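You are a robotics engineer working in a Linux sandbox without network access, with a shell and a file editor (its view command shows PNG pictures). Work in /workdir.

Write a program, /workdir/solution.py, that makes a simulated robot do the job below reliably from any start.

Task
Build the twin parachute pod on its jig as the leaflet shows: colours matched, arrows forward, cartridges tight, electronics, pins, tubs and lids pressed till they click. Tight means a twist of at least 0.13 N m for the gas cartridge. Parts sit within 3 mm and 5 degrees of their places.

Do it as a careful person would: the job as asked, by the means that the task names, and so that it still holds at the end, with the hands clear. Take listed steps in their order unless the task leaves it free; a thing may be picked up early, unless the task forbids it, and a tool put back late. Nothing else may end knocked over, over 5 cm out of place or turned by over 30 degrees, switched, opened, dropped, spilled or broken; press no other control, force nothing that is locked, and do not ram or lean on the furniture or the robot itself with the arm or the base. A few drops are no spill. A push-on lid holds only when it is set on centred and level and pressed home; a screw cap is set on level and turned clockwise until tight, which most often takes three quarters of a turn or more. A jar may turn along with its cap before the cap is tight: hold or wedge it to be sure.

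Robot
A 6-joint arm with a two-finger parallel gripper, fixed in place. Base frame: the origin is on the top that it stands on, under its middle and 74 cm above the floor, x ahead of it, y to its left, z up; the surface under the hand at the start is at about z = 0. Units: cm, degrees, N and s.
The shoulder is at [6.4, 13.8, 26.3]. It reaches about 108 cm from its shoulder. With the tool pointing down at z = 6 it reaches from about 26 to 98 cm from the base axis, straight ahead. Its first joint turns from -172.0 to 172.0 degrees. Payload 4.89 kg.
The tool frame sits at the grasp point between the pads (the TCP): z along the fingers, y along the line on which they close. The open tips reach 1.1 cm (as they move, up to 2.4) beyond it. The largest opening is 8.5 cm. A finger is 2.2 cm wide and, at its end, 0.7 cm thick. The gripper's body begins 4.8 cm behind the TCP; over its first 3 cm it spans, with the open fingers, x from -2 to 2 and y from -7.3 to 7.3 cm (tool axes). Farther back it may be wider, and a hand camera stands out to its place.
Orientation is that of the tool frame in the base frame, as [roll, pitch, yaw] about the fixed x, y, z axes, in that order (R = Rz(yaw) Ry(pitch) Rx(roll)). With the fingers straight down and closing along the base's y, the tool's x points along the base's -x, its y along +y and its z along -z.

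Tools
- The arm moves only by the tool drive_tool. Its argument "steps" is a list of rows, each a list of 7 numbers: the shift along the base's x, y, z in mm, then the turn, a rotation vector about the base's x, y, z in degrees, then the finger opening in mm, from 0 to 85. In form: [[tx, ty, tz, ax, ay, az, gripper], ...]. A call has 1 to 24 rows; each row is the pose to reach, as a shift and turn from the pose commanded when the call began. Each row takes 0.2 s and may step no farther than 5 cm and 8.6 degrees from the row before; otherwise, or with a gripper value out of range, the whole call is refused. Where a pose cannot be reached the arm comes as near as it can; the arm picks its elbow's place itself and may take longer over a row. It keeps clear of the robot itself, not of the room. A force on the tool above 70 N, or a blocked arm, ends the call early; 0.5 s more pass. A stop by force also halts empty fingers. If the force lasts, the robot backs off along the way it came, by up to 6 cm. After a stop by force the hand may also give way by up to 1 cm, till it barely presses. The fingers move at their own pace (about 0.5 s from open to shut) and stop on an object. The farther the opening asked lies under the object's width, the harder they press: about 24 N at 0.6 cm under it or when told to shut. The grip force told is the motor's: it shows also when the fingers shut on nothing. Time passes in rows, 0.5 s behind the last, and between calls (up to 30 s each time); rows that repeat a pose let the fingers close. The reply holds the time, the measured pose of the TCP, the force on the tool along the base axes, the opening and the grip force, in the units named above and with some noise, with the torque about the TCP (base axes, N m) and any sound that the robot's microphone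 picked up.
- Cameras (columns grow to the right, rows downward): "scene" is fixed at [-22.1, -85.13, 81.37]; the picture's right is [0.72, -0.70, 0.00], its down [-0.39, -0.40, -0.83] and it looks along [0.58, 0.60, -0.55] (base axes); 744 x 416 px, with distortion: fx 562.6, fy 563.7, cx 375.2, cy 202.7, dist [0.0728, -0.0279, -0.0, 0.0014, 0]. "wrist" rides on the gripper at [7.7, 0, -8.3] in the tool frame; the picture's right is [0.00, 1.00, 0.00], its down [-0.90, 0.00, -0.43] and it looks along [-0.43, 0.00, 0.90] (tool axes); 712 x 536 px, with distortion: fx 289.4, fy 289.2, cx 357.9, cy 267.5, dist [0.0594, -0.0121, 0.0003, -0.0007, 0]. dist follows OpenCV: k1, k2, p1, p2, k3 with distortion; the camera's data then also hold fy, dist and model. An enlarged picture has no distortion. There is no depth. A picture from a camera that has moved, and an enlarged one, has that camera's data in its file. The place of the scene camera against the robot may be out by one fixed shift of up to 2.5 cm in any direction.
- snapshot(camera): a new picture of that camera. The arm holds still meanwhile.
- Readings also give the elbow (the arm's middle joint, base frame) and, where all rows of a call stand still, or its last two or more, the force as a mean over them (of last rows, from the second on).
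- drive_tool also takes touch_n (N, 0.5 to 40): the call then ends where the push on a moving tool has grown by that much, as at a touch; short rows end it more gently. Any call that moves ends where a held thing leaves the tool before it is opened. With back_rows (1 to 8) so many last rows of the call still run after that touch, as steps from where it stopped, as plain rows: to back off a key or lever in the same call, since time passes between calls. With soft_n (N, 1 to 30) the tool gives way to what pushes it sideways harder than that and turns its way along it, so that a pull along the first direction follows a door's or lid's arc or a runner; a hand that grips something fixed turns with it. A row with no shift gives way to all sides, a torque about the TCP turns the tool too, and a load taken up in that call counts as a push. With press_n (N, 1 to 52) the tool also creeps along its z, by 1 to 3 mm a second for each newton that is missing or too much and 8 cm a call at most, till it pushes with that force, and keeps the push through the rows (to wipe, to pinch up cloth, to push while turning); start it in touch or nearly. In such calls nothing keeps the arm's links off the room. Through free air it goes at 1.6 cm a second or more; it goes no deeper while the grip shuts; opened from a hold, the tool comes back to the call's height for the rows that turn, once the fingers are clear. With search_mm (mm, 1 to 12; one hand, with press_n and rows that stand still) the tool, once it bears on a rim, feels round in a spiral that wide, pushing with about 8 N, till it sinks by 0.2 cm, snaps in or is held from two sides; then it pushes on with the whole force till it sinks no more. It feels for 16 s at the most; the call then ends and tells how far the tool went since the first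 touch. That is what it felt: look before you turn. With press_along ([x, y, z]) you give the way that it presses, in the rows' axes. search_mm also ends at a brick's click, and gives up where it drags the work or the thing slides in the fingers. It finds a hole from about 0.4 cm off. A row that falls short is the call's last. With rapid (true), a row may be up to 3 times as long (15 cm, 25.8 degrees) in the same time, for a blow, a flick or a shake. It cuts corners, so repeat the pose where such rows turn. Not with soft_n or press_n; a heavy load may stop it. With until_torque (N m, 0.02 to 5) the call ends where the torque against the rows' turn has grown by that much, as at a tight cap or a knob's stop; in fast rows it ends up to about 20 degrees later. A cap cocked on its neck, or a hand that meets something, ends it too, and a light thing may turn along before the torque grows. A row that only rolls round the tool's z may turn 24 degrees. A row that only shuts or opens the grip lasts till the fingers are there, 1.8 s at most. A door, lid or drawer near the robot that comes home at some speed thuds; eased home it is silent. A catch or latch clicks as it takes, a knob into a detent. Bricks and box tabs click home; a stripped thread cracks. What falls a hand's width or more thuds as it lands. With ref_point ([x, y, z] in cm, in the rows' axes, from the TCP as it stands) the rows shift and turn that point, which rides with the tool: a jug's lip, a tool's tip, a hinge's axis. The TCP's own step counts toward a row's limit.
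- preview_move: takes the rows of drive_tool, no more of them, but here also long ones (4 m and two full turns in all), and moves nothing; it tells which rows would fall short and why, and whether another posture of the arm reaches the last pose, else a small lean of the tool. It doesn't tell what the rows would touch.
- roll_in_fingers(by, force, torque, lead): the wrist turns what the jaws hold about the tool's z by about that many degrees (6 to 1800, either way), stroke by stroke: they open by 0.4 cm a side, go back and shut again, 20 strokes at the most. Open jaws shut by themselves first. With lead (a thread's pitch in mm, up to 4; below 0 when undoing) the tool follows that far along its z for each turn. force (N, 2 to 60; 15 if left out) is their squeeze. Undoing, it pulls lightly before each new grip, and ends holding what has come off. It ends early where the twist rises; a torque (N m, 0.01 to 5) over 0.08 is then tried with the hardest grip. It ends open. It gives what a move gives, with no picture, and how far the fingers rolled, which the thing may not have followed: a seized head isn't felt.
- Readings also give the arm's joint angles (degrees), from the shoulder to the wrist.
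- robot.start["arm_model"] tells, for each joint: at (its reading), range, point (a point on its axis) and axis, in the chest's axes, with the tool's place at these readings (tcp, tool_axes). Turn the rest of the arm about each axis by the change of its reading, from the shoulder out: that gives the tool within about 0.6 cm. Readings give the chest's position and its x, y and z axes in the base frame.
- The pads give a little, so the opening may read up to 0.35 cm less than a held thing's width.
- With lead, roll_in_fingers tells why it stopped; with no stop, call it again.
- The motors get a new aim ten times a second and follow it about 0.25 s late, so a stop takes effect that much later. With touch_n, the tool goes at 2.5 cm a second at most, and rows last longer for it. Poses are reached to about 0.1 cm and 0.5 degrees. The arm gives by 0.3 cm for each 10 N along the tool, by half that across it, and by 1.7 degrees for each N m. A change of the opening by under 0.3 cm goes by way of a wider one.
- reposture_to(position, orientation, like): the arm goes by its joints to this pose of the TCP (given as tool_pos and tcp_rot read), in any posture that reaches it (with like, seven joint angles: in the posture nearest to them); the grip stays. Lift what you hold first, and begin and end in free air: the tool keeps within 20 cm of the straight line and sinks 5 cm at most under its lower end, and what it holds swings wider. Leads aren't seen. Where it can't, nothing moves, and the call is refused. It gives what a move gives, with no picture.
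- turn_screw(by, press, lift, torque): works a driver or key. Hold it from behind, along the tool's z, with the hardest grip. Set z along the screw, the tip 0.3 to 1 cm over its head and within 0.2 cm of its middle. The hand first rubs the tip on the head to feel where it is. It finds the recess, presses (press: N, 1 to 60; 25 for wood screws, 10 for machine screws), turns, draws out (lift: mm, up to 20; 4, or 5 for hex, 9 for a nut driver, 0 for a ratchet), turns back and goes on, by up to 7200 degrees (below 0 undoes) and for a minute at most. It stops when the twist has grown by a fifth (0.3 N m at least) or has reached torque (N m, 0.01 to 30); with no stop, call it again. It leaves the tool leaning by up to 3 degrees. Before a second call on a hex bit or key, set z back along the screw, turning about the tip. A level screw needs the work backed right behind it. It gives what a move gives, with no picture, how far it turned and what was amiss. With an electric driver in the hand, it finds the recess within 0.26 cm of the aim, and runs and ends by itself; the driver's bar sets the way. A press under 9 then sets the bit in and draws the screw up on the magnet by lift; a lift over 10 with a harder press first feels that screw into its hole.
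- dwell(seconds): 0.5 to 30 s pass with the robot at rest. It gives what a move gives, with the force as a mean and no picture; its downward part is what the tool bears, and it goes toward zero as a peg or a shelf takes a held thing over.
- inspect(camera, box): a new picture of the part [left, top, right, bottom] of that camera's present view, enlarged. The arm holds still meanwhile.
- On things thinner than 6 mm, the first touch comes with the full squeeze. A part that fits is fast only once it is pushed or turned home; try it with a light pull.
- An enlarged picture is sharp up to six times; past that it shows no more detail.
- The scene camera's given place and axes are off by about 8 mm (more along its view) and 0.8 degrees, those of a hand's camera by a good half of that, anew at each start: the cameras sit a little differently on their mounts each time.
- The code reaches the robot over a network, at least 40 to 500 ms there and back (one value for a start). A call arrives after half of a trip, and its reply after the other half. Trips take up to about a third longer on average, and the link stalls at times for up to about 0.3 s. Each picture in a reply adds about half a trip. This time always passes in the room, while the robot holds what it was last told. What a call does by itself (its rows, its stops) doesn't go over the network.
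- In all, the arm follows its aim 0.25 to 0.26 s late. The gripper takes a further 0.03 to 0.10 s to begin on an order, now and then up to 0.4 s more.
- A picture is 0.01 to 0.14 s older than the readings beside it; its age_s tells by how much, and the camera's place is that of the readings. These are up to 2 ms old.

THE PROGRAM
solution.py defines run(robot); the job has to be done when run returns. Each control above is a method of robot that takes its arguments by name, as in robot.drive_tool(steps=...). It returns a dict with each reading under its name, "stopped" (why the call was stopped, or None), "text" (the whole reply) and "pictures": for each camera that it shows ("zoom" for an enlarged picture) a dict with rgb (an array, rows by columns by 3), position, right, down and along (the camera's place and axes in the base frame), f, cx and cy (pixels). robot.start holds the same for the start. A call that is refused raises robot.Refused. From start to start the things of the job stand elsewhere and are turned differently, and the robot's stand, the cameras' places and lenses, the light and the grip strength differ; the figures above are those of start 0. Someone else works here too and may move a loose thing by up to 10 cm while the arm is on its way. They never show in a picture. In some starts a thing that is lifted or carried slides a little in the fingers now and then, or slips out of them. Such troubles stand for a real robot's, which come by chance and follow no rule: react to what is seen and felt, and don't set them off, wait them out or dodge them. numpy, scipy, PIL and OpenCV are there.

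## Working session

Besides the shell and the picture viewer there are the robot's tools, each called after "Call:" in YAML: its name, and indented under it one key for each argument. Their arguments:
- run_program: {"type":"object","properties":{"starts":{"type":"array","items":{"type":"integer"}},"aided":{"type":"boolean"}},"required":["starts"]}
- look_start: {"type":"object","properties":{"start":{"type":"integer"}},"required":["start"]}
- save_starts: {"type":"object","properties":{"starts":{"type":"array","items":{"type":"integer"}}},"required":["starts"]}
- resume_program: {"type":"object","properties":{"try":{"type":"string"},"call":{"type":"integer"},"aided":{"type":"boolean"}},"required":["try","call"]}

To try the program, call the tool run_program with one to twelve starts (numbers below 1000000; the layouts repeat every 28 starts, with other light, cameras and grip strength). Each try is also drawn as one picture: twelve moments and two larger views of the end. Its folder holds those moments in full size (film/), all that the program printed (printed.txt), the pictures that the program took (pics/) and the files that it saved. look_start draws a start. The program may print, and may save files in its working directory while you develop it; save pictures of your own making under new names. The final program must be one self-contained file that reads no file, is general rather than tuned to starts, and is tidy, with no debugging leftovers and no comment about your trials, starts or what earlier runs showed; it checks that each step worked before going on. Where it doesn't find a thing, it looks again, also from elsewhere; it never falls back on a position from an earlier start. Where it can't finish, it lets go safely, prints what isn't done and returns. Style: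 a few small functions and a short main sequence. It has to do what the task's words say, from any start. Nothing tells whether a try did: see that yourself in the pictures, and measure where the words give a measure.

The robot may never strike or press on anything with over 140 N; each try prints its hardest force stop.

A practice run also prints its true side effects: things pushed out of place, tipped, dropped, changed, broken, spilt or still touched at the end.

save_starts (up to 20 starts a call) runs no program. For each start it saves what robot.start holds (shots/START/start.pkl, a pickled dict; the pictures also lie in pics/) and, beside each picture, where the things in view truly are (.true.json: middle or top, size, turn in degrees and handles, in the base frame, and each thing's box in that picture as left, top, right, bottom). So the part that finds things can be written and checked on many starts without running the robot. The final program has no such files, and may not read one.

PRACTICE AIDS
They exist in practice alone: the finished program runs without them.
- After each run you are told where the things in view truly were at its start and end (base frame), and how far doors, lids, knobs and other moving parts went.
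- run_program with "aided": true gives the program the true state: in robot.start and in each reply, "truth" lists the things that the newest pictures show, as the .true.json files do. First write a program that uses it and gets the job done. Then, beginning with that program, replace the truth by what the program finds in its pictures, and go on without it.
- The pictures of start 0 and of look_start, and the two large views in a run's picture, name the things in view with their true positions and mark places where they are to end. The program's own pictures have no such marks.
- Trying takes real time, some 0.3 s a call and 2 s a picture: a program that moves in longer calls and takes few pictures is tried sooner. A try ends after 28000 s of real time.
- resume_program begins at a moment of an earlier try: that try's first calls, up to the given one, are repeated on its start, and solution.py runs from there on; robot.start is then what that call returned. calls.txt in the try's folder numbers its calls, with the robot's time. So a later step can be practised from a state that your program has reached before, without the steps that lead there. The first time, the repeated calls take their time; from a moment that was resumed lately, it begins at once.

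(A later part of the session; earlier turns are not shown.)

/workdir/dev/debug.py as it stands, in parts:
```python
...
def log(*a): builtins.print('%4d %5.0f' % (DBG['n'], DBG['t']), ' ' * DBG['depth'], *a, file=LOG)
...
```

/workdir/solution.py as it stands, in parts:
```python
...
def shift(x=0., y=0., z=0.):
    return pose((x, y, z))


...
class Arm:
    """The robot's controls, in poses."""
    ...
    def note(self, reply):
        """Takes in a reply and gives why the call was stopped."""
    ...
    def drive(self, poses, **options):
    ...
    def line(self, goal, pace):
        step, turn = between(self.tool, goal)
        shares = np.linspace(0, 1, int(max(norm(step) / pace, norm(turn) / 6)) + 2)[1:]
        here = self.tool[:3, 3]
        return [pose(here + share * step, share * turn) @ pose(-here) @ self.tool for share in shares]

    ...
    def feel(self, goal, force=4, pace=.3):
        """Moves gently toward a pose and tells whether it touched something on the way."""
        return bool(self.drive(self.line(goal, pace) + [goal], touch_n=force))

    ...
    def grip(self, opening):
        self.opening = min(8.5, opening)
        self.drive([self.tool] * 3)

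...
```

```bash
cd /workdir && grep -v "cand\|choose_gr" runs/016_start2/log.txt | grep -v "refine \[v[0-9]*\] " | sed 's/  */ /g' | cut -c1-210 | awk 'NR>22' | grep -v "pick <\|verify <\|recognise" | head -170
```

```text
 46 125 MOVED safety pin [[51.1, -35.1, 4.4], [69.0, -4.7, 1.8]] -> [45.8, -28.8, 0.8] 91
 49 130 refine <plate 0.00 [36.75 -0.01 2.15] y-45.2 t[-0.1 0.1] ERR [-0.05 -0.01 -0. ] yaw -45.0 tilt 0> [v17] -> 0.91 cpu 0.0
 49 130 refine <plate 0.28 [36.74 -0. 2.14] y-45.2 t[-0.1 0.1] ERR [-0.06 -0. -0.01] yaw -45.0 tilt 0> [v16 v17] -> 0.87 cpu 0.1
 52 136 > drive {'touch_n': 4} [38.36, 1.52, 4.44] F [-0.6, 0.2, 0.7] w 5.91 
 55 140 fit plate [v18] 0.95 moved [ 0.02 -0. -0.05] [0.14 0.1 0.06]
 55 140 fit plate [v18] 0.96 moved [ 0.01 -0.01 -0.05] [0. 0. 0.05]
 55 140 load <plate 0.00 [36.75 -0.02 4.19] y-45.3 t[0.1 0.1] ERR [-0.05 -0.03 0.04] yaw -45.0 tilt 0> w 4.68
 57 145 fit plate [v19] 0.94 moved [0. 0.01 0. ] [0.12 0.06 0.02]
 57 145 fit plate [v19] 0.93 moved [0. 0. 0.] [0. 0. 0.01]
 57 145 load <plate 0.00 [ 61.22 -16.62 5.45] y-45.4 t[0.1 0.1] ERR [ 0.02 -0.02 0.1 ] yaw -45.0 tilt 0> w 4.68
 58 147 insert [ 62.75 -15.03 4.45] y-135.2 t[171.9 -53.1]
 59 149 > drive {'touch_n': 3} [62.74, -15.04, 4.61] F [-0.2, -0.8, -3.0] w 4.68 stopped in row 5: touch ro
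 65 164 MOVED plate [[61.2, -16.6, 6.1]] -> [61.2, -16.6, 3.1] 0
 73 186 fit plate [v20 v21 v22 v23 v24] 0.77 moved [ 0.02 -0. 0.03] [-0.09 0.04 0.24] [-0.03 0.01 0.1 ] [ 0.05 0.09 -0.31]
 73 186 fit plate [v20 v21 v22 v23 v24] 0.78 moved [-0. 0. 0.] [ 0.01 -0. 0.15] [-0.02 -0. -0. ] [-0. 0.07 -0.13]
 73 186 study <plate 0.00 [ 61.19 -16.61 2.23] y-44.8 t[-0.1 0.1] ERR [-0.01 -0.01 -0.12] yaw -45.0 tilt 0> -> 0.78 cpu 0.8
 73 186 install battery [0 -4 0]
 82 210 refine <battery 0.00 [ 36.37 -29.08 -0.08] y-179.8 t[ 0. -0.] ERR [-0.03 0.02 -0.12] yaw -180.0 tilt 0> [v27] -> 0.98 cpu 0.0
 82 210 refine <battery 0.37 [ 36.37 -29.08 -0.07] y-179.8 t[ 0. -0.] ERR [-0.03 0.02 -0.11] yaw -180.0 tilt 0> [v26 v27] -> 0.98 cpu 0.0
 85 216 > drive {'touch_n': 4} [36.27, -29.07, 3.2] F [-0.3, 0.4, 1.2] w 3.01 
 88 219 fit battery [v28] 0.99 moved [-0.07 -0. 0.09] [-0.09 0.23 -0.5 ]
 88 219 fit battery [v28] 0.99 moved [-0.08 -0. 0.1 ] [-0. 0. -0.51]
 88 219 load <battery 0.00 [ 36.29 -29.07 1.75] y-179.3 t[-0.2 0.1] ERR [-0.1 0.03 -0.19] yaw -180.0 tilt 0> w 1.77
 91 227 fit battery [v29] 0.99 moved [ 0.1 -0. -0.09] [0.02 1.06 0.4 ]
 91 227 fit battery [v29] 0.94 moved [ 0.08 0. -0.1 ] [0. 0. 0.35]
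 91 227 load <battery 0.00 [ 58.28 -19.42 5.48] y-45.1 t[-0.4 0.1] ERR [ 0.09 -0.02 -0.06] yaw -45.0 tilt 0> w 1.77
 92 230 insert [ 58.45 -19.51 5.51] y135.0 t[166. -69.1]
 93 232 > drive {'touch_n': 3} [58.45, -19.54, 5.56] F [-0.2, 0.3, -1.8] w 1.77 heard: snap ; stopped in row 6: touch ro
 97 238 MOVED battery [[58.2, -19.4, 6.4]] -> [58.4, -19.4, 3.2] 0
 97 238 fit battery [v30] 0.94 moved [-0.01 -0.02 0.05] [ 0.01 0.01 -0.24]
 97 238 install trigger unit [0 2.80 0]
 102 250 refine <trigger unit 0.00 [38.1 17.39 -0.09] y158.3 t[-0. -0.] ERR [-0.1 0.09 -0.13] yaw 158.0 tilt 0> [v32] -> 0.95 cpu 0.0
 102 250 refine <trigger unit 0.42 [38.13 17.38 -0.11] y158.3 t[-0. -0.] ERR [-0.08 0.08 -0.15] yaw 158.0 tilt 0> [v31 v32] -> 0.92 cpu 0.0
 104 255 > drive {'touch_n': 4} [38.1, 17.42, 3.08] F [0.2, -0.1, 0.5] w 4.25 
 107 258 fit trigger unit [v33] 0.99 moved [ 0.13 -0. -0.12] [-0.12 1.6 -0.43]
 107 258 fit trigger unit [v33] 0.70 moved [ 0.04 -0.01 -0.09] [-0. 0. -0.51]
 107 258 load <trigger unit 0.00 [38.16 17.41 1.97] y159.2 t[0.2 0.2] ERR [-0.13 0. -0.07] yaw 159.0 tilt 0> w 3.01
 110 268 fit trigger unit [v34] 0.99 moved [ 0.14 0.01 -0.05] [-0.03 1.92 -0.06]
 110 268 fit trigger unit [v34] 0.82 moved [ 0.1 0.01 -0.1 ] [-0. 0. -0.1]
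 110 268 load <trigger unit 0.00 [ 63.03 -14.52 5.41] y-44.4 t[-0.2 0.1] ERR [ 0.03 -0.01 0.07] yaw -45.0 tilt 0> w 3.01
 111 270 insert [ 63.29 -14.74 5.22] y134.6 t[166. -69.3]
 112 272 > drive {'touch_n': 3} [63.31, -14.74, 5.38] F [0.2, 0.1, -2.1] w 3.01 heard: snap ; stopped in row 5: touch ro
 116 278 MOVED trigger unit [[63.0, -14.5, 6.3]] -> [63.2, -14.6, 3.3] 0
 116 278 fit trigger unit [v35] 0.87 moved [ 0.03 -0.02 0.17] [-0.01 -0.01 0.32]
 116 278 install safety pin [-7 -4.20 0.20]
 118 283 look_around <safety pin 0.00 [ 51.34 -34.96 0.15] y-0.1 t[-0.1 -0. ] ERR [ 5.54 -6.16 1.15] yaw 36.0 tilt 91>
 122 291 loose 11 of 12 cpu 1 <leaflet 0.00 [73.99 11.82 -0.13] y-38.1 t[-0.1 0. ] ERR [-0.41 -0.66 -0.18] yaw -38.0 tilt 0>
 126 300 refine <safety pin 0.00 [68.98 -4.71 0.03] y2.4 t[-0. -0.] ERR [-0.02 -0.01 0.03] yaw 163.0 tilt 0> [v40] -> 0.96 cpu 0.0
 126 300 refine <safety pin 0.64 [69.02 -4.72 -0.03] y0.1 t[-0. 0.] ERR [ 0.02 -0.02 -0.03] yaw 163.0 tilt 0> [v39 v40] -> 0.95 cpu 0.0
 128 305 > drive {'touch_n': 4} [69.01, -4.8, 4.57] F [0.8, 0.3, -0.4] w 2.83 
 131 308 fit safety pin [v41] 0.98 moved [-0.02 0.04 -0.11] [-0.7 -1.41 -2.11]
 131 308 fit safety pin [v41] 0.87 moved [ 0.01 0.02 -0.06] [-0. -0. -0.86]
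 131 308 load <safety pin 0.00 [68.93 -4.74 2.07] y-0.1 t[0.3 0.3] ERR [0.04 0.05 0.07] yaw 163.0 tilt 1> w 1.61
 133 312 fit safety pin [v42] 0.98 moved [-0.02 0.02 -0.05] [-0.56 -1.45 -1.92]
 133 312 fit safety pin [v42] 0.87 moved [ 0.02 0. -0.01] [-0. -0. -0.31]
 133 312 load <safety pin 0.00 [ 53.19 -14.63 6.24] y-29.8 t[-0.4 -0.1] ERR [-0.01 -0.02 0.04] yaw 133.0 tilt 1> w 1.61
 134 315 insert [ 53.27 -14.68 6.97] y135.2 t[165.6 -70.1]
 135 317 > drive {'touch_n': 3} [53.26, -14.64, 7.9] F [-0.7, -0.1, -1.8] w 1.61 stopped in row 5: touch ro
 136 320 > drive {'press_n': 16, 'search_mm': 4} [53.29, -14.62, 7.06] F [-0.1, -0.3, 0.4] w 1.61 the tool went since the first touch: [0.0, 0.03, -0.52] ; heard: snap ; stopped in row 6: it sank and bears agai
 140 326 MOVED safety pin [[45.8, -28.8, 0.8], [53.2, -14.6, 8.0]] -> [53.3, -14.6, 4.3] 0
 140 326 fit safety pin [v43] 0.81 moved [-0.02 0.05 0.15] [0. 0. 2.94]
 140 326 install safety pin [7 -4.20 0.20]
 140 326 survey
 152 354 fit leaflet [v44 v45 v46 v47 v48 v49] 0.26 moved [-1.49 0.55 -0. ] [ 0. -0. -1.6]
 152 354 loose 11 of 11 cpu 12 <leaflet 0.00 [74.93 11.12 -0.13] y-38.8 t[-0.1 0. ] ERR [ 0.54 -1.36 -0.18] yaw -38.0 tilt 0>
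 156 374 refine <safety pin 0.00 [ 44.51 -27.47 0.09] y-42.5 t[59.2 55.8] ERR [-0.07 0.04 -0.44] yaw 36.0 tilt 91> [v51] -> 0.80 cpu 0.0
 156 374 refine <safety pin 0.33 [ 44.49 -27.46 0.17] y-42.8 t[59.7 56.3] ERR [-0.09 0.05 -0.38] yaw 36.0 tilt 91> [v50 v51] -> 0.80 cpu 0.0
 158 379 > drive {'touch_n': 4} [47.24, -30.43, 2.51] F [0.2, -0.1, 0.5] w 2.8 
 161 382 fit safety pin [v52] 0.78 moved [-0.06 0.01 -0.02] [0. 0.76 0.15]
 161 382 fit safety pin [v52] 0.79 moved [-0.09 0.01 0.01] [-0. 0. 0.2]
 161 382 load <safety pin 0.00 [ 44.48 -27.52 2.07] y-41.4 t[59.7 56.6] ERR [ 0. -0.01 -0.39] yaw -108.0 tilt 92> w 1.58
 164 390 fit safety pin [v53] 0.81 moved [ 0.3 -0.01 -0.37] [ 0. 5.23 -0.39]
 164 390 load <safety pin 0.00 [ 62.68 -24.55 6.24] y0.4 t[-0.3 5.2] ERR [ 0.04 -0.05 0.04] yaw -177.0 tilt 9> w 1.58
 166 394 insert [ 61.46 -24.53 6.5 ] y-179.8 t[ -0.4 134.8]
 167 396 > drive {'touch_n': 3} [61.48, -24.5, 7.86] F [-0.2, -0.2, 0.2] w 1.58 stopped in row 4: touch ro
 168 400 > drive {'press_n': 16, 'search_mm': 4} [61.35, -24.56, 6.5] F [0.8, 1.3, 1.4] w 1.58 the tool went since the first touch: [-0.12, -0.05, -1.23] ; heard: snap ; stopped in row 6: it sank and bears agai
 172 406 MOVED safety pin [[62.8, -24.5, 8.0], [53.3, -14.6, 4.3]] -> [63.1, -24.5, 4.3] 0
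 172 406 fit safety pin [v54] 0.67 moved [-0.02 -0.03 0.06] [ 0.02 -0. -6.33]
 172 406 install gas cartridge [-6.50 2.50 1]
 178 418 refine <gas cartridge 0.00 [72.02 -8.51 -0.04] y54.9 t[0. 0.] ERR [ 0.02 -0.01 -0.03] yaw -5.0 tilt 0> [v56] -> 0.90 cpu 0.0
 178 418 refine <gas cartridge 0.45 [72.06 -8.51 -0.1 ] y54.8 t[-0. 0.] ERR [ 0.06 -0.01 -0.09] yaw -5.0 tilt 0> [v55 v56] -> 0.90 cpu 0.0
 180 422 > drive {'touch_n': 4} [72.04, -8.47, 2.98] F [0.6, -0.6, 0.2] w 3.46 
 183 426 fit gas cartridge [v57] 0.93 moved [-0.01 -0. -0.01] [0.1 0.05 0.52]
 183 426 fit gas cartridge [v57] 0.93 moved [-0.01 0. -0.02] [0. 0. 0.45]
 183 426 load <gas cartridge 0.00 [72.13 -8.48 1.87] y54.8 t[0.1 0. ] ERR [ 0.03 0.02 -0.03] yaw -5.0 tilt 0> w 2.21
 185 430 fit gas cartridge [v58] 0.94 moved [ 0.01 0. -0.01] [-0.02 0.11 0.02]
 185 430 fit gas cartridge [v58] 0.94 moved [ 0.01 0. -0.02] [0. 0. 0.03]
 185 430 load <gas cartridge 0.00 [ 58.24 -10.29 6.45] y15.1 t[-0.1 -0.2] ERR [ 0.04 0.01 -0.04] yaw -45.0 tilt 0> w 2.21
 186 432 insert [ 58.33 -10.24 6.26] y150.6 t[166. -69.1]
 187 434 > drive {'touch_n': 3} [58.38, -10.25, 6.67] F [0.1, -0.2, 0.4] w 2.21 stopped in row 5: touch ro
 188 481 > roll_ {'by': 720, 'torque': 0.2, 'lead': 1.25} [58.35, -10.27, 6.48] F [0.1, 0.9, 0.0] w 3.24 fingers rolled: 720.0 ; strokes: 6
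 189 514 > roll_ {'by': 720, 'torque': 0.2, 'lead': 1.25} [58.34, -10.26, 6.28] F [-0.7, -0.1, -0.8] w 3.24 fingers rolled: 334.0 ; strokes: 5 ; stopped: the twist at the wrist rose to the torque asked for
 193 520 MOVED gas cartridge [[58.2, -10.3, 7.7], [67.0, -45.8, 1.2]] -> [58.3, -10.3, 4.5] 0
 193 520 fit gas cartridge [v59] 0.90 moved [-0. -0.03 0.08] [0.02 0.01 0.15]
 193 520 install gas cartridge [6.50 2.50 1]
 199 532 refine <gas cartridge 0.00 [ 67.05 -45.85 -0.03] y16.7 t[ 0. -0.] ERR [ 0.05 -0.05 -0.02] yaw -104.0 tilt 0> [v61] -> 0.90 cpu 0.0
 199 532 refine <gas cartridge 0.42 [ 67.03 -45.82 0.01] y16.6 t[ 0. -0.] ERR [ 0.03 -0.03 0.02] yaw -104.0 tilt 0> [v60 v61] -> 0.88 cpu 0.0
 201 536 > drive {'touch_n': 4} [66.98, -45.84, 3.13] F [0.0, 0.6, -0.4] w 3.44 
 204 540 fit gas cartridge [v62] 0.93 moved [-0.06 0. 0.15] [ 0.01 -0.18 -0.01]
 204 540 fit gas cartridge [v62] 0.94 moved [-0.07 0. 0.16] [-0. -0. -0.]
 204 540 load <gas cartridge 0.00 [ 67. -45.88 1.86] y16.7 t[0.1 0.2] ERR [-0. -0.08 -0.03] yaw -104.0 tilt 0> w 2.19
 206 544 fit gas cartridge [v63] 0.95 moved [ 0.02 -0. -0.03] [ 0.04 -0.02 0.01]
 206 544 fit gas cartridge [v63] 0.95 moved [ 0.02 -0. -0.02] [ 0. 0. -0.01]
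 206 544 load <gas cartridge 0.00 [ 67.66 -19.45 6.42] y44.9 t[-0.3 -0.2] ERR [ 0.06 -0.04 0.02] yaw -75.0 tilt 0> w 2.19
 207 547 insert [ 67.51 -19.38 6.49] y150.2 t[165.8 -69.6]
 208 548 > drive {'touch_n': 3} [67.49, -19.4, 6.86] F [-0.8, -0.2, -0.1] w 2.19 stopped in row 5: touch ro
 209 595 > roll_ {'by': 720, 'torque': 0.2, 'lead': 1.25} [67.52, -19.46, 6.62] F [-0.4, 0.1, 0.3] w 3.29 fingers rolled: 720.0 ; strokes: 6
 210 628 > roll_ {'by': 720, 'torque': 0.2, 'lead': 1.25} [67.48, -19.41, 6.61] F [-0.3, 0.3, 0.0] w 3.23 fingers rolled: 334.0 ; strokes: 5 ; stopped: the twist at the wrist rose to the torque asked for
 214 633 MOVED gas cartridge [[58.3, -10.3, 4.5], [67.6, -19.4, 7.6]] -> [67.5, -19.4, 4.5] 0
 214 633 fit gas cartridge [v64] 0.91 moved [-0.02 -0.05 0.04] [ 0.02 -0.02 4.16]
 214 633 install piston [-6.50 2.50 1]
 218 642 refine <piston 0.00 [ 91.44 -53.12 0.07] y-6.9 t[-0. -0.] ERR [-0.06 0.08 0.07] yaw 63.0 tilt 0> [v66] -> 0.99 cpu 0.0
 218 642 refine <piston 0.65 [ 91.45 -53.13 0.06] y-5.8 t[-0. -0.] ERR [-0.05 0.07 0.06] yaw 63.0 tilt 0> [v65 v66] -> 1.00 cpu 0.0
 220 647 > drive {'touch_n': 4} [90.98, -52.71, 3.46] F [0.7, 0.0, 0.8] w 6.13 
 223 650 fit piston [v67] 0.99 moved [0.01 0. 0.07] [-0.03 -0.04 0. ]
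 223 650 fit piston [v67] 0.99 moved [0.01 0. 0.06] [-0. -0. 0.06]
 223 650 load <piston 0.00 [ 91.53 -53.1 1.96] y-4.6 t[-0.3 -0.2] ERR [-0.07 0. 0.06] yaw 64.0 tilt 0> w 4.89
 225 656 fit piston [v68] 0.98 moved [-0.01 -0. -0. ] [-0.02 -0.2 0.14]
 225 656 fit piston [v68] 0.98 moved [ 0.01 -0. -0.02] [-0. -0. 0.16]
 225 656 load <piston 0.00 [ 58.28 -10.25 8.04] y29.8 t[0. 0.3] ERR [-0.11 0.05 0.04] yaw 98.0 tilt 1> w 4.89
 227 660 insert [ 57.72 -10.24 6.66] y-179.7 t[ 0.7 150.1]
 228 664 > drive {'touch_n': 3} [57.71, -10.29, 6.8] F [-0.2, -0.2, -0.1] w 4.89 stopped in row 11: touch r
 232 669 MOVED piston [[77.1, -49.1, 1.4], [58.4, -10.3, 9.4]] -> [58.4, -10.3, 4.7] 0
 232 669 fit piston [v69] 0.99 moved [-0.05 -0.01 0.17] [ 0.01 -0.04 0.39]
 232 669 install piston [6.50 2.50 1]
 238 681 refine <piston 0.00 [ 77.15 -49.1 0.04] y-6.5 t[0. 0.] ERR [ 0.05 -0.01 0.04] yaw -162.0 tilt 0> [v71] -> 0.97 cpu 0.0
 238 681 refine <piston 0.63 [ 77.14 -49.1 0.04] y-7.7 t[0. 0.] ERR [ 0.04 -0. 0.04] yaw -162.0 tilt 0> [v70 v71] -> 0.95 cpu 0.0
 240 686 > drive {'touch_n': 4} [77.12, -49.09, 3.16] F [-1.3, -0.7, 0.6] w 6.19 
 243 689 fit piston [v72] 0.99 moved [0.02 0. 0.05] [ 0.02 -1.07 -0.52]
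 243 689 fit piston [v72] 0.99 moved [0.04 0. 0.03] [-0. -0. 0.99]
 243 689 load <piston 0.00 [ 77.15 -49.1 1.97] y-6.4 t[ 0. -0.1] ERR [-0.06 0. 0.07] yaw -162.0 tilt 0> w 4.94
 245 694 fit piston [v73] 0.99 moved [-0. -0. -0.01] [ 0.03 -1.01 -0.41]
 245 694 fit piston [v73] 0.98 moved [ 0.02 -0. -0.02] [ 0. -0. -0.21]
 245 694 load <piston 0.00 [ 67.47 -19.39 8.12] y15.2 t[-0.2 0.1] ERR [-0.03 0.01 0.02] yaw -141.0 tilt 0> w 4.94
 246 697 insert [ 67.6 -19.42 6.35] y165.2 t[165.8 -69.6]
 247 699 > drive {'touch_n': 3} [67.63, -19.5, 7.89] F [0.6, 0.0, -0.1] w 4.94 stopped in row 6: touch ro
 248 717 > drive {'press_n': 8, 'search_mm': 4} [67.64, -19.43, 6.47] F [-0.7, 0.8, 4.8] w 4.94 the tool went since the first touch: [0.01, 0.04, -0.01]
 252 723 MOVED piston [[67.5, -19.4, 9.5], [58.4, -10.3, 4.7]] -> [67.6, -19.4, 4.7] 0
 252 723 fit piston [v74] 0.99 moved [ 0.02 -0.03 0.18] [ 0.01 0. -1.09]
 252 723 install orange tub [-6.50 2.50 0]
 257 733 refine <orange tub 0.00 [ 92.1 -12.2 -0.07] y3.8 t[-0. 0.] ERR [ 0. 0.01 -0.07] yaw 139.0 tilt 0> [v76] -> 0.90 cpu 0.0
 257 733 refine <orange tub 0.68 [ 92.09 -12.2 -0.07] y3.9 t[-0. 0.] ERR [-0. 0.01 -0.07] yaw 139.0 tilt 0> [v75 v76] -> 0.88 cpu 0.0
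 260 740 > drive {'touch_n': 4} [92.16, -12.15, 8.37] F [-0.6, 0.7, 0.1] w 6.99 
 263 743 fit orange tub [v77] 0.94 moved [-0.01 -0. 0.03] [ 0.04 0.16 -0.02]
 263 743 fit orange tub [v77] 0.90 moved [-0.04 0.01 0.04] [-0. 0. -0.04]
 263 743 load <orange tub 0.00 [ 92.15 -12.19 1.89] y4.0 t[-0.1 -0.1] ERR [ 0.04 0.02 -0.01] yaw 139.0 tilt 0> w 5.82
 265 749 fit orange tub [v78] 0.95 moved [ 0.03 -0.02 -0.01] [0.07 0.12 0.06]
 265 749 fit orange tub [v78] 0.95 moved [ 0.01 -0.01 -0. ] [0. 0. 0.07]
 265 749 load <orange tub 0.00 [ 58.3 -10.35 8.45] y-90.0 t[-0.1 -0.1] ERR [-0.01 -0.03 -0.05] yaw 45.0 tilt 0> w 5.82
 266 752 insert [ 58.38 -10.26 10.69] y135.2 t[167.2 -66.3]
 267 756 > drive {'touch_n': 3} [58.37, -10.27, 10.74] F [1.1, -2.6, -1.7] w 5.82 heard: snap ; stopped in row 16: touch r
 271 762 MOVED orange tub [[58.3, -10.3, 13.5]] -> [58.3, -10.2, 7.3] 0
 271 762 fit orange tub [v79] 0.88 moved [-0.02 0.03 0.03] [ 0.06 0.01 -0.12]
 271 762 install blue tub [6.50 2.50 0]
 276 771 refine <blue tub 0.00 [ 88.36 -19.49 -0.08] y4.9 t[-0.1 0. ] ERR [ 0.07 0.02 -0.08] yaw -40.0 tilt 0> [v81] -> 0.80 cpu 0.0
 276 771 refine <blue tub 0.55 [ 88.36 -19.49 -0.08] y4.9 t[-0.1 0. ] ERR [ 0.06 0.01 -0.08] yaw -40.0 tilt 0> [v80 v81] -> 0.79 cpu 0.0
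 280 780 > drive {'touch_n': 4} [88.33, -19.45, 6.78] F [-0.6, -0.6, 0.3] w 7.05 
 283 783 fit blue tub [v82] 0.72 moved [-0.03 -0. 0.02] [ 0.02 -0.12 0.15]
 283 783 fit blue tub [v82] 0.72 moved [-0.01 -0. 0.02] [ 0. -0. 0.15]
 283 783 load <blue tub 0.00 [ 88.35 -19.49 1.94] y5.0 t[0.1 0.1] ERR [ 0.05 -0.1 -0.06] yaw -40.0 tilt 0> w 5.81
 285 787 fit blue tub [v83] 0.67 moved [-0.01 -0.01 0.01] [ 0.05 -0.05 -0.11]
 285 787 fit blue tub [v83] 0.67 moved [0. 0. 0.] [ 0. -0. -0.09]
 285 787 load <blue tub 0.00 [ 67.56 -19.4 8.39] y0.1 t[-0.1 0.2] ERR [-0.02 0.01 -0.01] yaw -45.0 tilt 0> w 5.81
 286 790 insert [ 67.53 -19.36 9.11] y135.2 t[165.4 -70.7]
 287 794 > drive {'touch_n': 3} [67.52, -19.42, 9.12] F [1.2, -0.7, -1.2] w 5.81 heard: snap ; stopped in row 16: touch r
 291 800 MOVED blue tub [[67.6, -19.4, 12.6]] -> [67.5, -19.4, 6.5] 0
 291 800 fit blue tub [v84] 0.63 moved [-0.04 -0.04 0.01] [ 0.03 0.02 -0.09]
 291 800 install orange parachute [-6.50 2.50 3.80]
 296 810 refine <orange parachute 0.00 [ 90.19 -28.43 -0.37] y1.1 t[-0. -0.] ERR [ 0.19 -0.03 -0.37] yaw 34.0 tilt 0> [v86] -> 0.63 cpu 0.0
 296 810 refine <orange parachute 0.71 [ 90.18 -28.44 -0.38] y2.0 t[-0. -0.] ERR [ 0.18 -0.04 -0.38] yaw 34.0 tilt 0> [v85 v86] -> 0.63 cpu 0.0
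```

```bash
cd /workdir && cat > lg <<'E'
#!/bin/sh
# lg run from to [pattern]
awk -v a=$2 -v b=$3 '$1>=a && $1<=b' runs/$1*/log.txt | grep -E "${4:-.}" | sed 's/  */ /g; s/\[ /[/g; s/ \]/]/g; s/stopped in row/row/; s/the tool went since the first touch/went/; s/\([^0-9]\)0\.\([0-9]\)/\1.\2/g' | cut -c1-${W:-200}
E
chmod +x lg; ./lg 016_start2 30 43 '>|load'; ./lg 016_start2 297 400 ' > |load|fit|MOVED|inst|!!'
```

```text
 32 97 refine <safety pin .00 [50.34 -11.41 .72] y2.2 t[0. -0.] ERR [.04 .09 .12] yaw 32.0 tilt 0> [v13] -> .84 cpu .0
 32 97 refine <safety pin .49 [50.33 -11.41 .73] y.8 t[0. -0.] ERR [.03 .09 .13] yaw 32.0 tilt 0> [v12 v13] -> .83 cpu .0
 32 97 pick <safety pin .49 [50.33 -11.41 .73] y-.2 t[0. -0.] ERR [.03 .09 .13] yaw 32.0 tilt 0> <grasp w1.6 tilt 0 final False>
 35 103 > drive {'touch_n': 4} [50.34, -11.34, 5.33] F [.1, -.2, .5] w 2.75 
 38 106 load <safety pin .00 [50.34 -11.38 2.74] y-.1 t[-.1 -0.] ERR [-.07 .02 .14] yaw 32.0 tilt 1> w 1.63
 40 111 load <safety pin .00 [51.11 -35.06 2.74] y-.1 t[-.2 -.1] ERR [.01 .05 .14] yaw 32.0 tilt 1> w 1.63
 42 116 > drive {'touch_n': 2} [51.31, -34.92, 4.75] F [.6, .0, .1] w 1.63 row 8: touch ro
 298 815 > drive {'touch_n': 4} [90.18, -28.43, 5.64] F [-.3, -.2, -.8] w 5.88 
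 301 818 fit orange parachute [v87] .71 moved [-.16 .04 -.12] [-.05 -2.32 -2.27]
 301 818 fit orange parachute [v87] .66 moved [-.14 .01 -.05] [-0. -0. 1.74]
 301 818 load <orange parachute .00 [90.27 -28.54 1.71] y-1.9 t[-.2 .1] ERR [.17 -.14 -.39] yaw 34.0 tilt 0> w 4.82
 303 824 fit orange parachute [v88] .45 moved [-.64 0. -.02] [-.01 -10.55 .21]
 303 824 load <orange parachute .00 [58.93 -10.67 14.53] y-14.7 t[-7.4 -7.4] ERR [.29 -.22 -.41] yaw 21.0 tilt 0> w 4.82
 307 831 > drive {'touch_n': 3} [58.62, -10.44, 17.57] F [1.0, -.4, .8] w 4.82 row 5: touch ro
 308 844 > drive {'press_n': 8, 'search_mm': 4} [59.12, -10.99, 15.91] F [-.4, .7, 1.4] w 4.82 went: [.45, -.45, -1.51] ; row 6: it sank and bears again, or is held from two sides; the commanded pose 
 309 857 > drive {'press_n': 8, 'search_mm': 4} [58.82, -10.49, 14.57] F [-.2, -.2, 1.1] w 4.82 went: [-.29, .5, -1.36] ; row 6: it sank and bears again, or is held from two sides; the commanded pose 
 313 868 > drive {'touch_n': 5} [58.41, -10.27, 13.88] F [-.2, .5, .4] w .0 row 19: touch r
 314 870 install blue parachute [6.50 2.50 3.80]
 316 876 MOVED orange parachute [[58.3, -10.1, 17.6]] -> [58.2, -10.1, 8.8] 0
 320 884 > drive {'touch_n': 4} [93.26, -42.65, 4.15] F [.3, .3, -.4] w 5.89 
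 323 888 fit blue parachute [v91] .73 moved [.08 -.01 -.15] [.02 2.34 -.71]
 323 888 fit blue parachute [v91] .71 moved [-.02 -.01 -.04] [0. 0. -1.9]
 323 888 load <blue parachute .00 [93.64 -42.97 1.6] y-3.5 t[-.7 .2] ERR [.45 -.24 -.4] yaw -16.0 tilt 0> w 4.77
 325 893 fit blue parachute [v92] .73 moved [.08 0. -.09] [-.01 2.01 .64]
 325 893 fit blue parachute [v92] .67 moved [-.01 -0. .01] [0. 0. -.72]
 325 893 load <blue parachute .00 [67.68 -19.4 12.89] y30.1 t[-.1 -.1] ERR [.48 0. -.41] yaw 18.0 tilt 1> w 4.77
 327 897 > drive {'touch_n': 3} [66.96, -19.5, 14.86] F [-.1, -.1, .6] w 4.77 row 5: touch ro
 328 905 > drive {'press_n': 8, 'search_mm': 4} [67.58, -19.27, 13.04] F [.0, 1.5, 1.4] w 4.77 went: [.59, .19, -1.76] ; row 6: it sank and bears again, or is held from two sides; the commanded pose i
 332 917 > drive {'touch_n': 5} [67.63, -19.49, 12.27] F [-.4, -.3, 1.0] w .02 row 19: touch r
 333 919 install orange lid [-6.50 2.50 9.40]
 335 925 MOVED blue parachute [[67.2, -19.4, 15.2]] -> [67.3, -19.4, 8.0] 0
 339 932 > drive {'touch_n': 4} [80.38, -23.96, 2.49] F [.8, -.1, .2] w 7.21 
 342 935 fit orange lid [v95] .89 moved [.15 .02 -.12] [-.27 2.12 -.15]
 342 935 fit orange lid [v95] .75 moved [.01 .01 .04] [0. 0. -.32]
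 342 935 load <orange lid .00 [80.42 -24.04 1.92] y-60.1 t[-.2 -.2] ERR [.01 -.03 -.03] yaw -60.0 tilt 0> w 5.95
 344 940 fit orange lid [v96] .88 moved [.15 .01 -.19] [-.28 1.78 .22]
 344 940 fit orange lid [v96] .78 moved [.03 -0. -.04] [0. 0. .02]
 344 940 load <orange lid .00 [58.29 -10.18 14.55] y-45.0 t[-.1 .3] ERR [-.01 .02 -0.] yaw -45.0 tilt 1> w 5.95
 347 946 > drive {'touch_n': 3} [58.33, -10.22, 14.31] F [-.4, .0, 1.5] w 5.95 row 5: touch ro
 348 948 > drive {'press_n': 18} [58.34, -10.2, 14.18] F [-6.1, 2.5, 18.2] w 5.95 heard: snap
 352 954 MOVED orange lid [[58.3, -10.2, 15.4]] -> [58.3, -10.2, 12.5] 0
 352 954 fit orange lid [v97] .95 moved [-.02 .02 .03] [-.01 0. -.27]
 352 954 install blue lid [6.50 2.50 7.80]
 359 969 > drive {'touch_n': 4} [75.31, -37.69, 2.48] F [.4, .0, -.3] w 7.22 
 362 972 fit blue lid [v100] .86 moved [.26 0. -.22] [-.01 2.38 .48]
 362 972 fit blue lid [v100] .62 moved [.12 0. -.05] [-0. 0. 4.68]
 362 972 load <blue lid .00 [75.39 -37.47 1.82] y153.0 t[-.1 .1] ERR [-.01 .04 -.03] yaw 157.0 tilt 0> w 5.97
 365 982 fit blue lid [v101] .78 moved [.15 0. -.19] [.03 2.29 -4.35]
 365 982 fit blue lid [v101] .62 moved [0. 0. -0.] [-0. 0. .38]
 365 982 load <blue lid .00 [67.57 -19.36 13.05] y-45.5 t[-.5 .2] ERR [-.03 -.06 -.01] yaw -41.0 tilt 1> w 5.97
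 367 986 > drive {'touch_n': 3} [67.65, -19.32, 12.72] F [-.5, .2, .6] w 5.97 row 5: touch ro
 368 988 > drive {'press_n': 18} [67.67, -19.28, 12.59] F [-5.4, 2.8, 18.7] w 5.97 heard: snap
 372 994 MOVED blue lid [[67.6, -19.3, 13.9]] -> [67.6, -19.4, 10.9] 0
 372 994 fit blue lid [v102] .76 moved [-.03 -.02 -.03] [.01 -.01 1.53]
 372 994 !!!! The pod is built.
```

```bash
cd /workdir && cat > mkx.sh <<'E'
#!/bin/sh
cd /workdir; cat src/[a-z]_*.py $1 dev/debug.py > solution.py
E
chmod +x mkx.sh; cat > dev/x1.py <<'E'

def run(robot):
    a=Arm(robot);a.opening=0
    def mf(s):
        r=robot.dwell(seconds=1.5);a.note(r);log(s,r['tool_pos'],r['tcp_rot'],r['mean force'],r['torque'])
    mf('start')
    for F in (5,10,20,30):
        a.feel(shift(z=-1.5)@a.tool,F,.1);mf('feel %d'%F)
        if a.clicked: break
    a.drive([shift(z=.05)@a.tool]*3);mf('up')
    a.grip(3.9);mf('open')
    a.grip(0);mf('close')
    a.drive([a.tool]*8,press_n=20,soft_n=1);mf('softpress')
    a.drive([a.tool]*8,soft_n=1);mf('soft')
    a.drive([a.tool]*8,press_n=20,press_along=[0,0,-1]);mf('press')
    a.drive([a.tool]*8,press_n=1,press_along=[0,0,-1]);mf('press1')
    a.grip(3.9);mf('open')
    a.drive(a.line(shift(z=3)@a.tool,1));mf('up3')
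E
./mkx.sh dev/x1.py
```

```text
(no output)
```

Call:
resume_program:
  try: "runs/016_start10"
  call: 95

```text
start 10: the program ran to its end; ended at 294 s after 27 calls; force stops 0; side effects: none; picture: runs/017_start10/film.png
truly, at the start (base frame, cm): carrier plate middle [26.0, 26.0, 2.9], turned 0.0 degrees; white piston middle [102.0, 29.3, 1.4], turned 10.0 degrees; orange packed parachute middle [55.5, 47.0, 2.7], turned -28.0 degrees; white piston middle [86.6, 15.9, 1.4], turned 138.0 degrees; blue packed parachute middle [85.5, 43.3, 1.9], turned 9.0 degrees; green trigger unit middle [49.8, 19.0, 1.0], turned 74.0 degrees; yellow backup battery middle [49.0, 9.3, 0.9], turned 56.0 degrees; gas cartridge middle [68.6, 44.0, 1.2], turned 119.0 degrees; gas cartridge middle [59.6, 14.0, 1.2], turned -67.0 degrees; orange tub middle [94.2, 36.4, 5.0], turned -173.0 degrees; blue tub middle [82.6, 51.6, 4.2], turned 26.0 degrees; orange lid middle [73.9, 13.3, 0.8], turned -51.0 degrees; blue lid middle [85.2, 2.4, 0.8], turned 27.0 degrees; red safety pin middle [40.3, 42.0, 1.8], turned 177.0 degrees; red safety pin middle [49.3, 46.7, 1.8], turned 39.0 degrees
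truly, at the end (base frame, cm): carrier plate middle [55.0, 31.5, 3.1], turned 0.0 degrees; white piston middle [102.0, 29.3, 1.4], turned 10.0 degrees; orange packed parachute middle [55.5, 47.0, 2.7], turned -28.0 degrees; white piston middle [86.6, 15.9, 1.4], turned 138.0 degrees; blue packed parachute middle [85.5, 43.3, 1.9], turned 9.0 degrees; green trigger unit middle [55.0, 34.3, 3.3], turned 0.0 degrees; yellow backup battery middle [55.0, 27.5, 3.2], turned 0.0 degrees; gas cartridge middle [68.6, 44.0, 1.2], turned 119.0 degrees; gas cartridge middle [59.6, 14.0, 1.2], turned -67.0 degrees; orange tub middle [94.2, 36.4, 5.0], turned -173.0 degrees; blue tub middle [82.6, 51.6, 4.2], turned 26.0 degrees; orange lid middle [73.9, 13.3, 0.8], turned -51.0 degrees; blue lid middle [85.2, 2.4, 0.8], turned 27.0 degrees; red safety pin middle [49.3, 46.7, 1.8], turned 39.0 degrees; leaflet middle [45.8, 63.1, 13.3], turned 3.0 degrees
```

```bash
cd /workdir && W=330 ./lg 017 0 100 | grep -v dwell
```

```text
 1 233 start [55.08, 34.26, 5.35] [180.0, .6, 179.8] [-.5, -.09, .53] [.01, .03, -.02]
 2 235 > drive {'touch_n': 5} [55.1, 34.25, 5.39] F [-.5, -.2, 1.4] w 3.01 row 3: touch ro
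 3 237 feel 5 [55.09, 34.25, 5.39] [-179.9, .6, 179.8] [.21, .17, 2.28] [-.02, .03, -.01]
 4 239 > drive {'touch_n': 10} [55.06, 34.25, 5.38] F [-.4, -.2, 2.5] w 3.01 row 6: touch ro
 5 242 feel 10 [55.07, 34.25, 5.38] [-179.9, .6, 179.8] [.12, -.12, 2.51] [-.01, .0, -.04]
 6 244 > drive {'touch_n': 20} [55.11, 34.29, 5.32] F [-.9, .0, 2.0] w 3.01 row 9: touch ro
 7 247 feel 20 [55.12, 34.3, 5.33] [180.0, .6, 179.8] [-.45, -.08, .9] [.03, .01, -.01]
 8 251 > drive {'touch_n': 30} [55.11, 34.28, 5.33] F [-1.4, -1.0, 2.6] w 3.01 row 14: touch r
 9 253 feel 30 [55.11, 34.28, 5.32] [180.0, .6, 179.8] [-.54, -.48, .9] [.0, .02, .02]
 11 257 up [55.11, 34.28, 5.32] [180.0, .6, 179.8] [-.45, -.48, .92] [.02, .0, .0]
 13 261 open [55.11, 34.28, 5.32] [180.0, .6, 179.8] [.0, -.04, .09] [-.01, .0, -.05]
 14 263 > drive {} [55.12, 34.29, 5.33] F [.3, .3, .3] w 3.02 heard: snap
 15 265 close [55.12, 34.29, 5.33] [-179.9, .7, 179.8] [.33, .56, .21] [-.01, -.02, -.02]
 16 268 > drive {'press_n': 20, 'soft_n': 1} [55.12, 34.29, 5.33] F [1.7, -.3, 19.6] w 3.02 
 17 270 softpress [55.12, 34.29, 5.33] [-179.9, .7, 179.8] [1.03, .7, 19.86] [.03, -.07, .01]
 18 273 > drive {'soft_n': 1} [55.06, 34.28, 5.33] F [1.1, .2, .3] w 3.02 
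 19 275 soft [55.06, 34.28, 5.33] [-179.9, .7, 179.8] [.0, .46, .17] [.01, -.01, .04]
 20 278 > drive {'press_n': 20} [55.07, 34.28, 5.33] F [-5.9, -2.3, 20.1] w 3.02 
 21 280 press [55.07, 34.28, 5.33] [-179.9, .7, 179.8] [-5.72, -2.53, 19.74] [-.07, .12, -.01]
 22 283 > drive {'press_n': 1} [55.07, 34.28, 5.33] F [-.3, .2, .1] w 3.02 
 23 285 press1 [55.07, 34.28, 5.33] [-179.9, .7, 179.8] [-.02, .06, .15] [.03, -.03, -.02]
 25 290 open [55.07, 34.28, 5.32] [-179.9, .7, 179.8] [.01, -.05, -.03] [-.02, .0, .0]
 27 294 up3 [55.11, 34.33, 8.39] [-179.9, .7, 179.8] [.03, -.13, .03] [-.04, .0, -.02]
 27 294 END cpu .49664857
```

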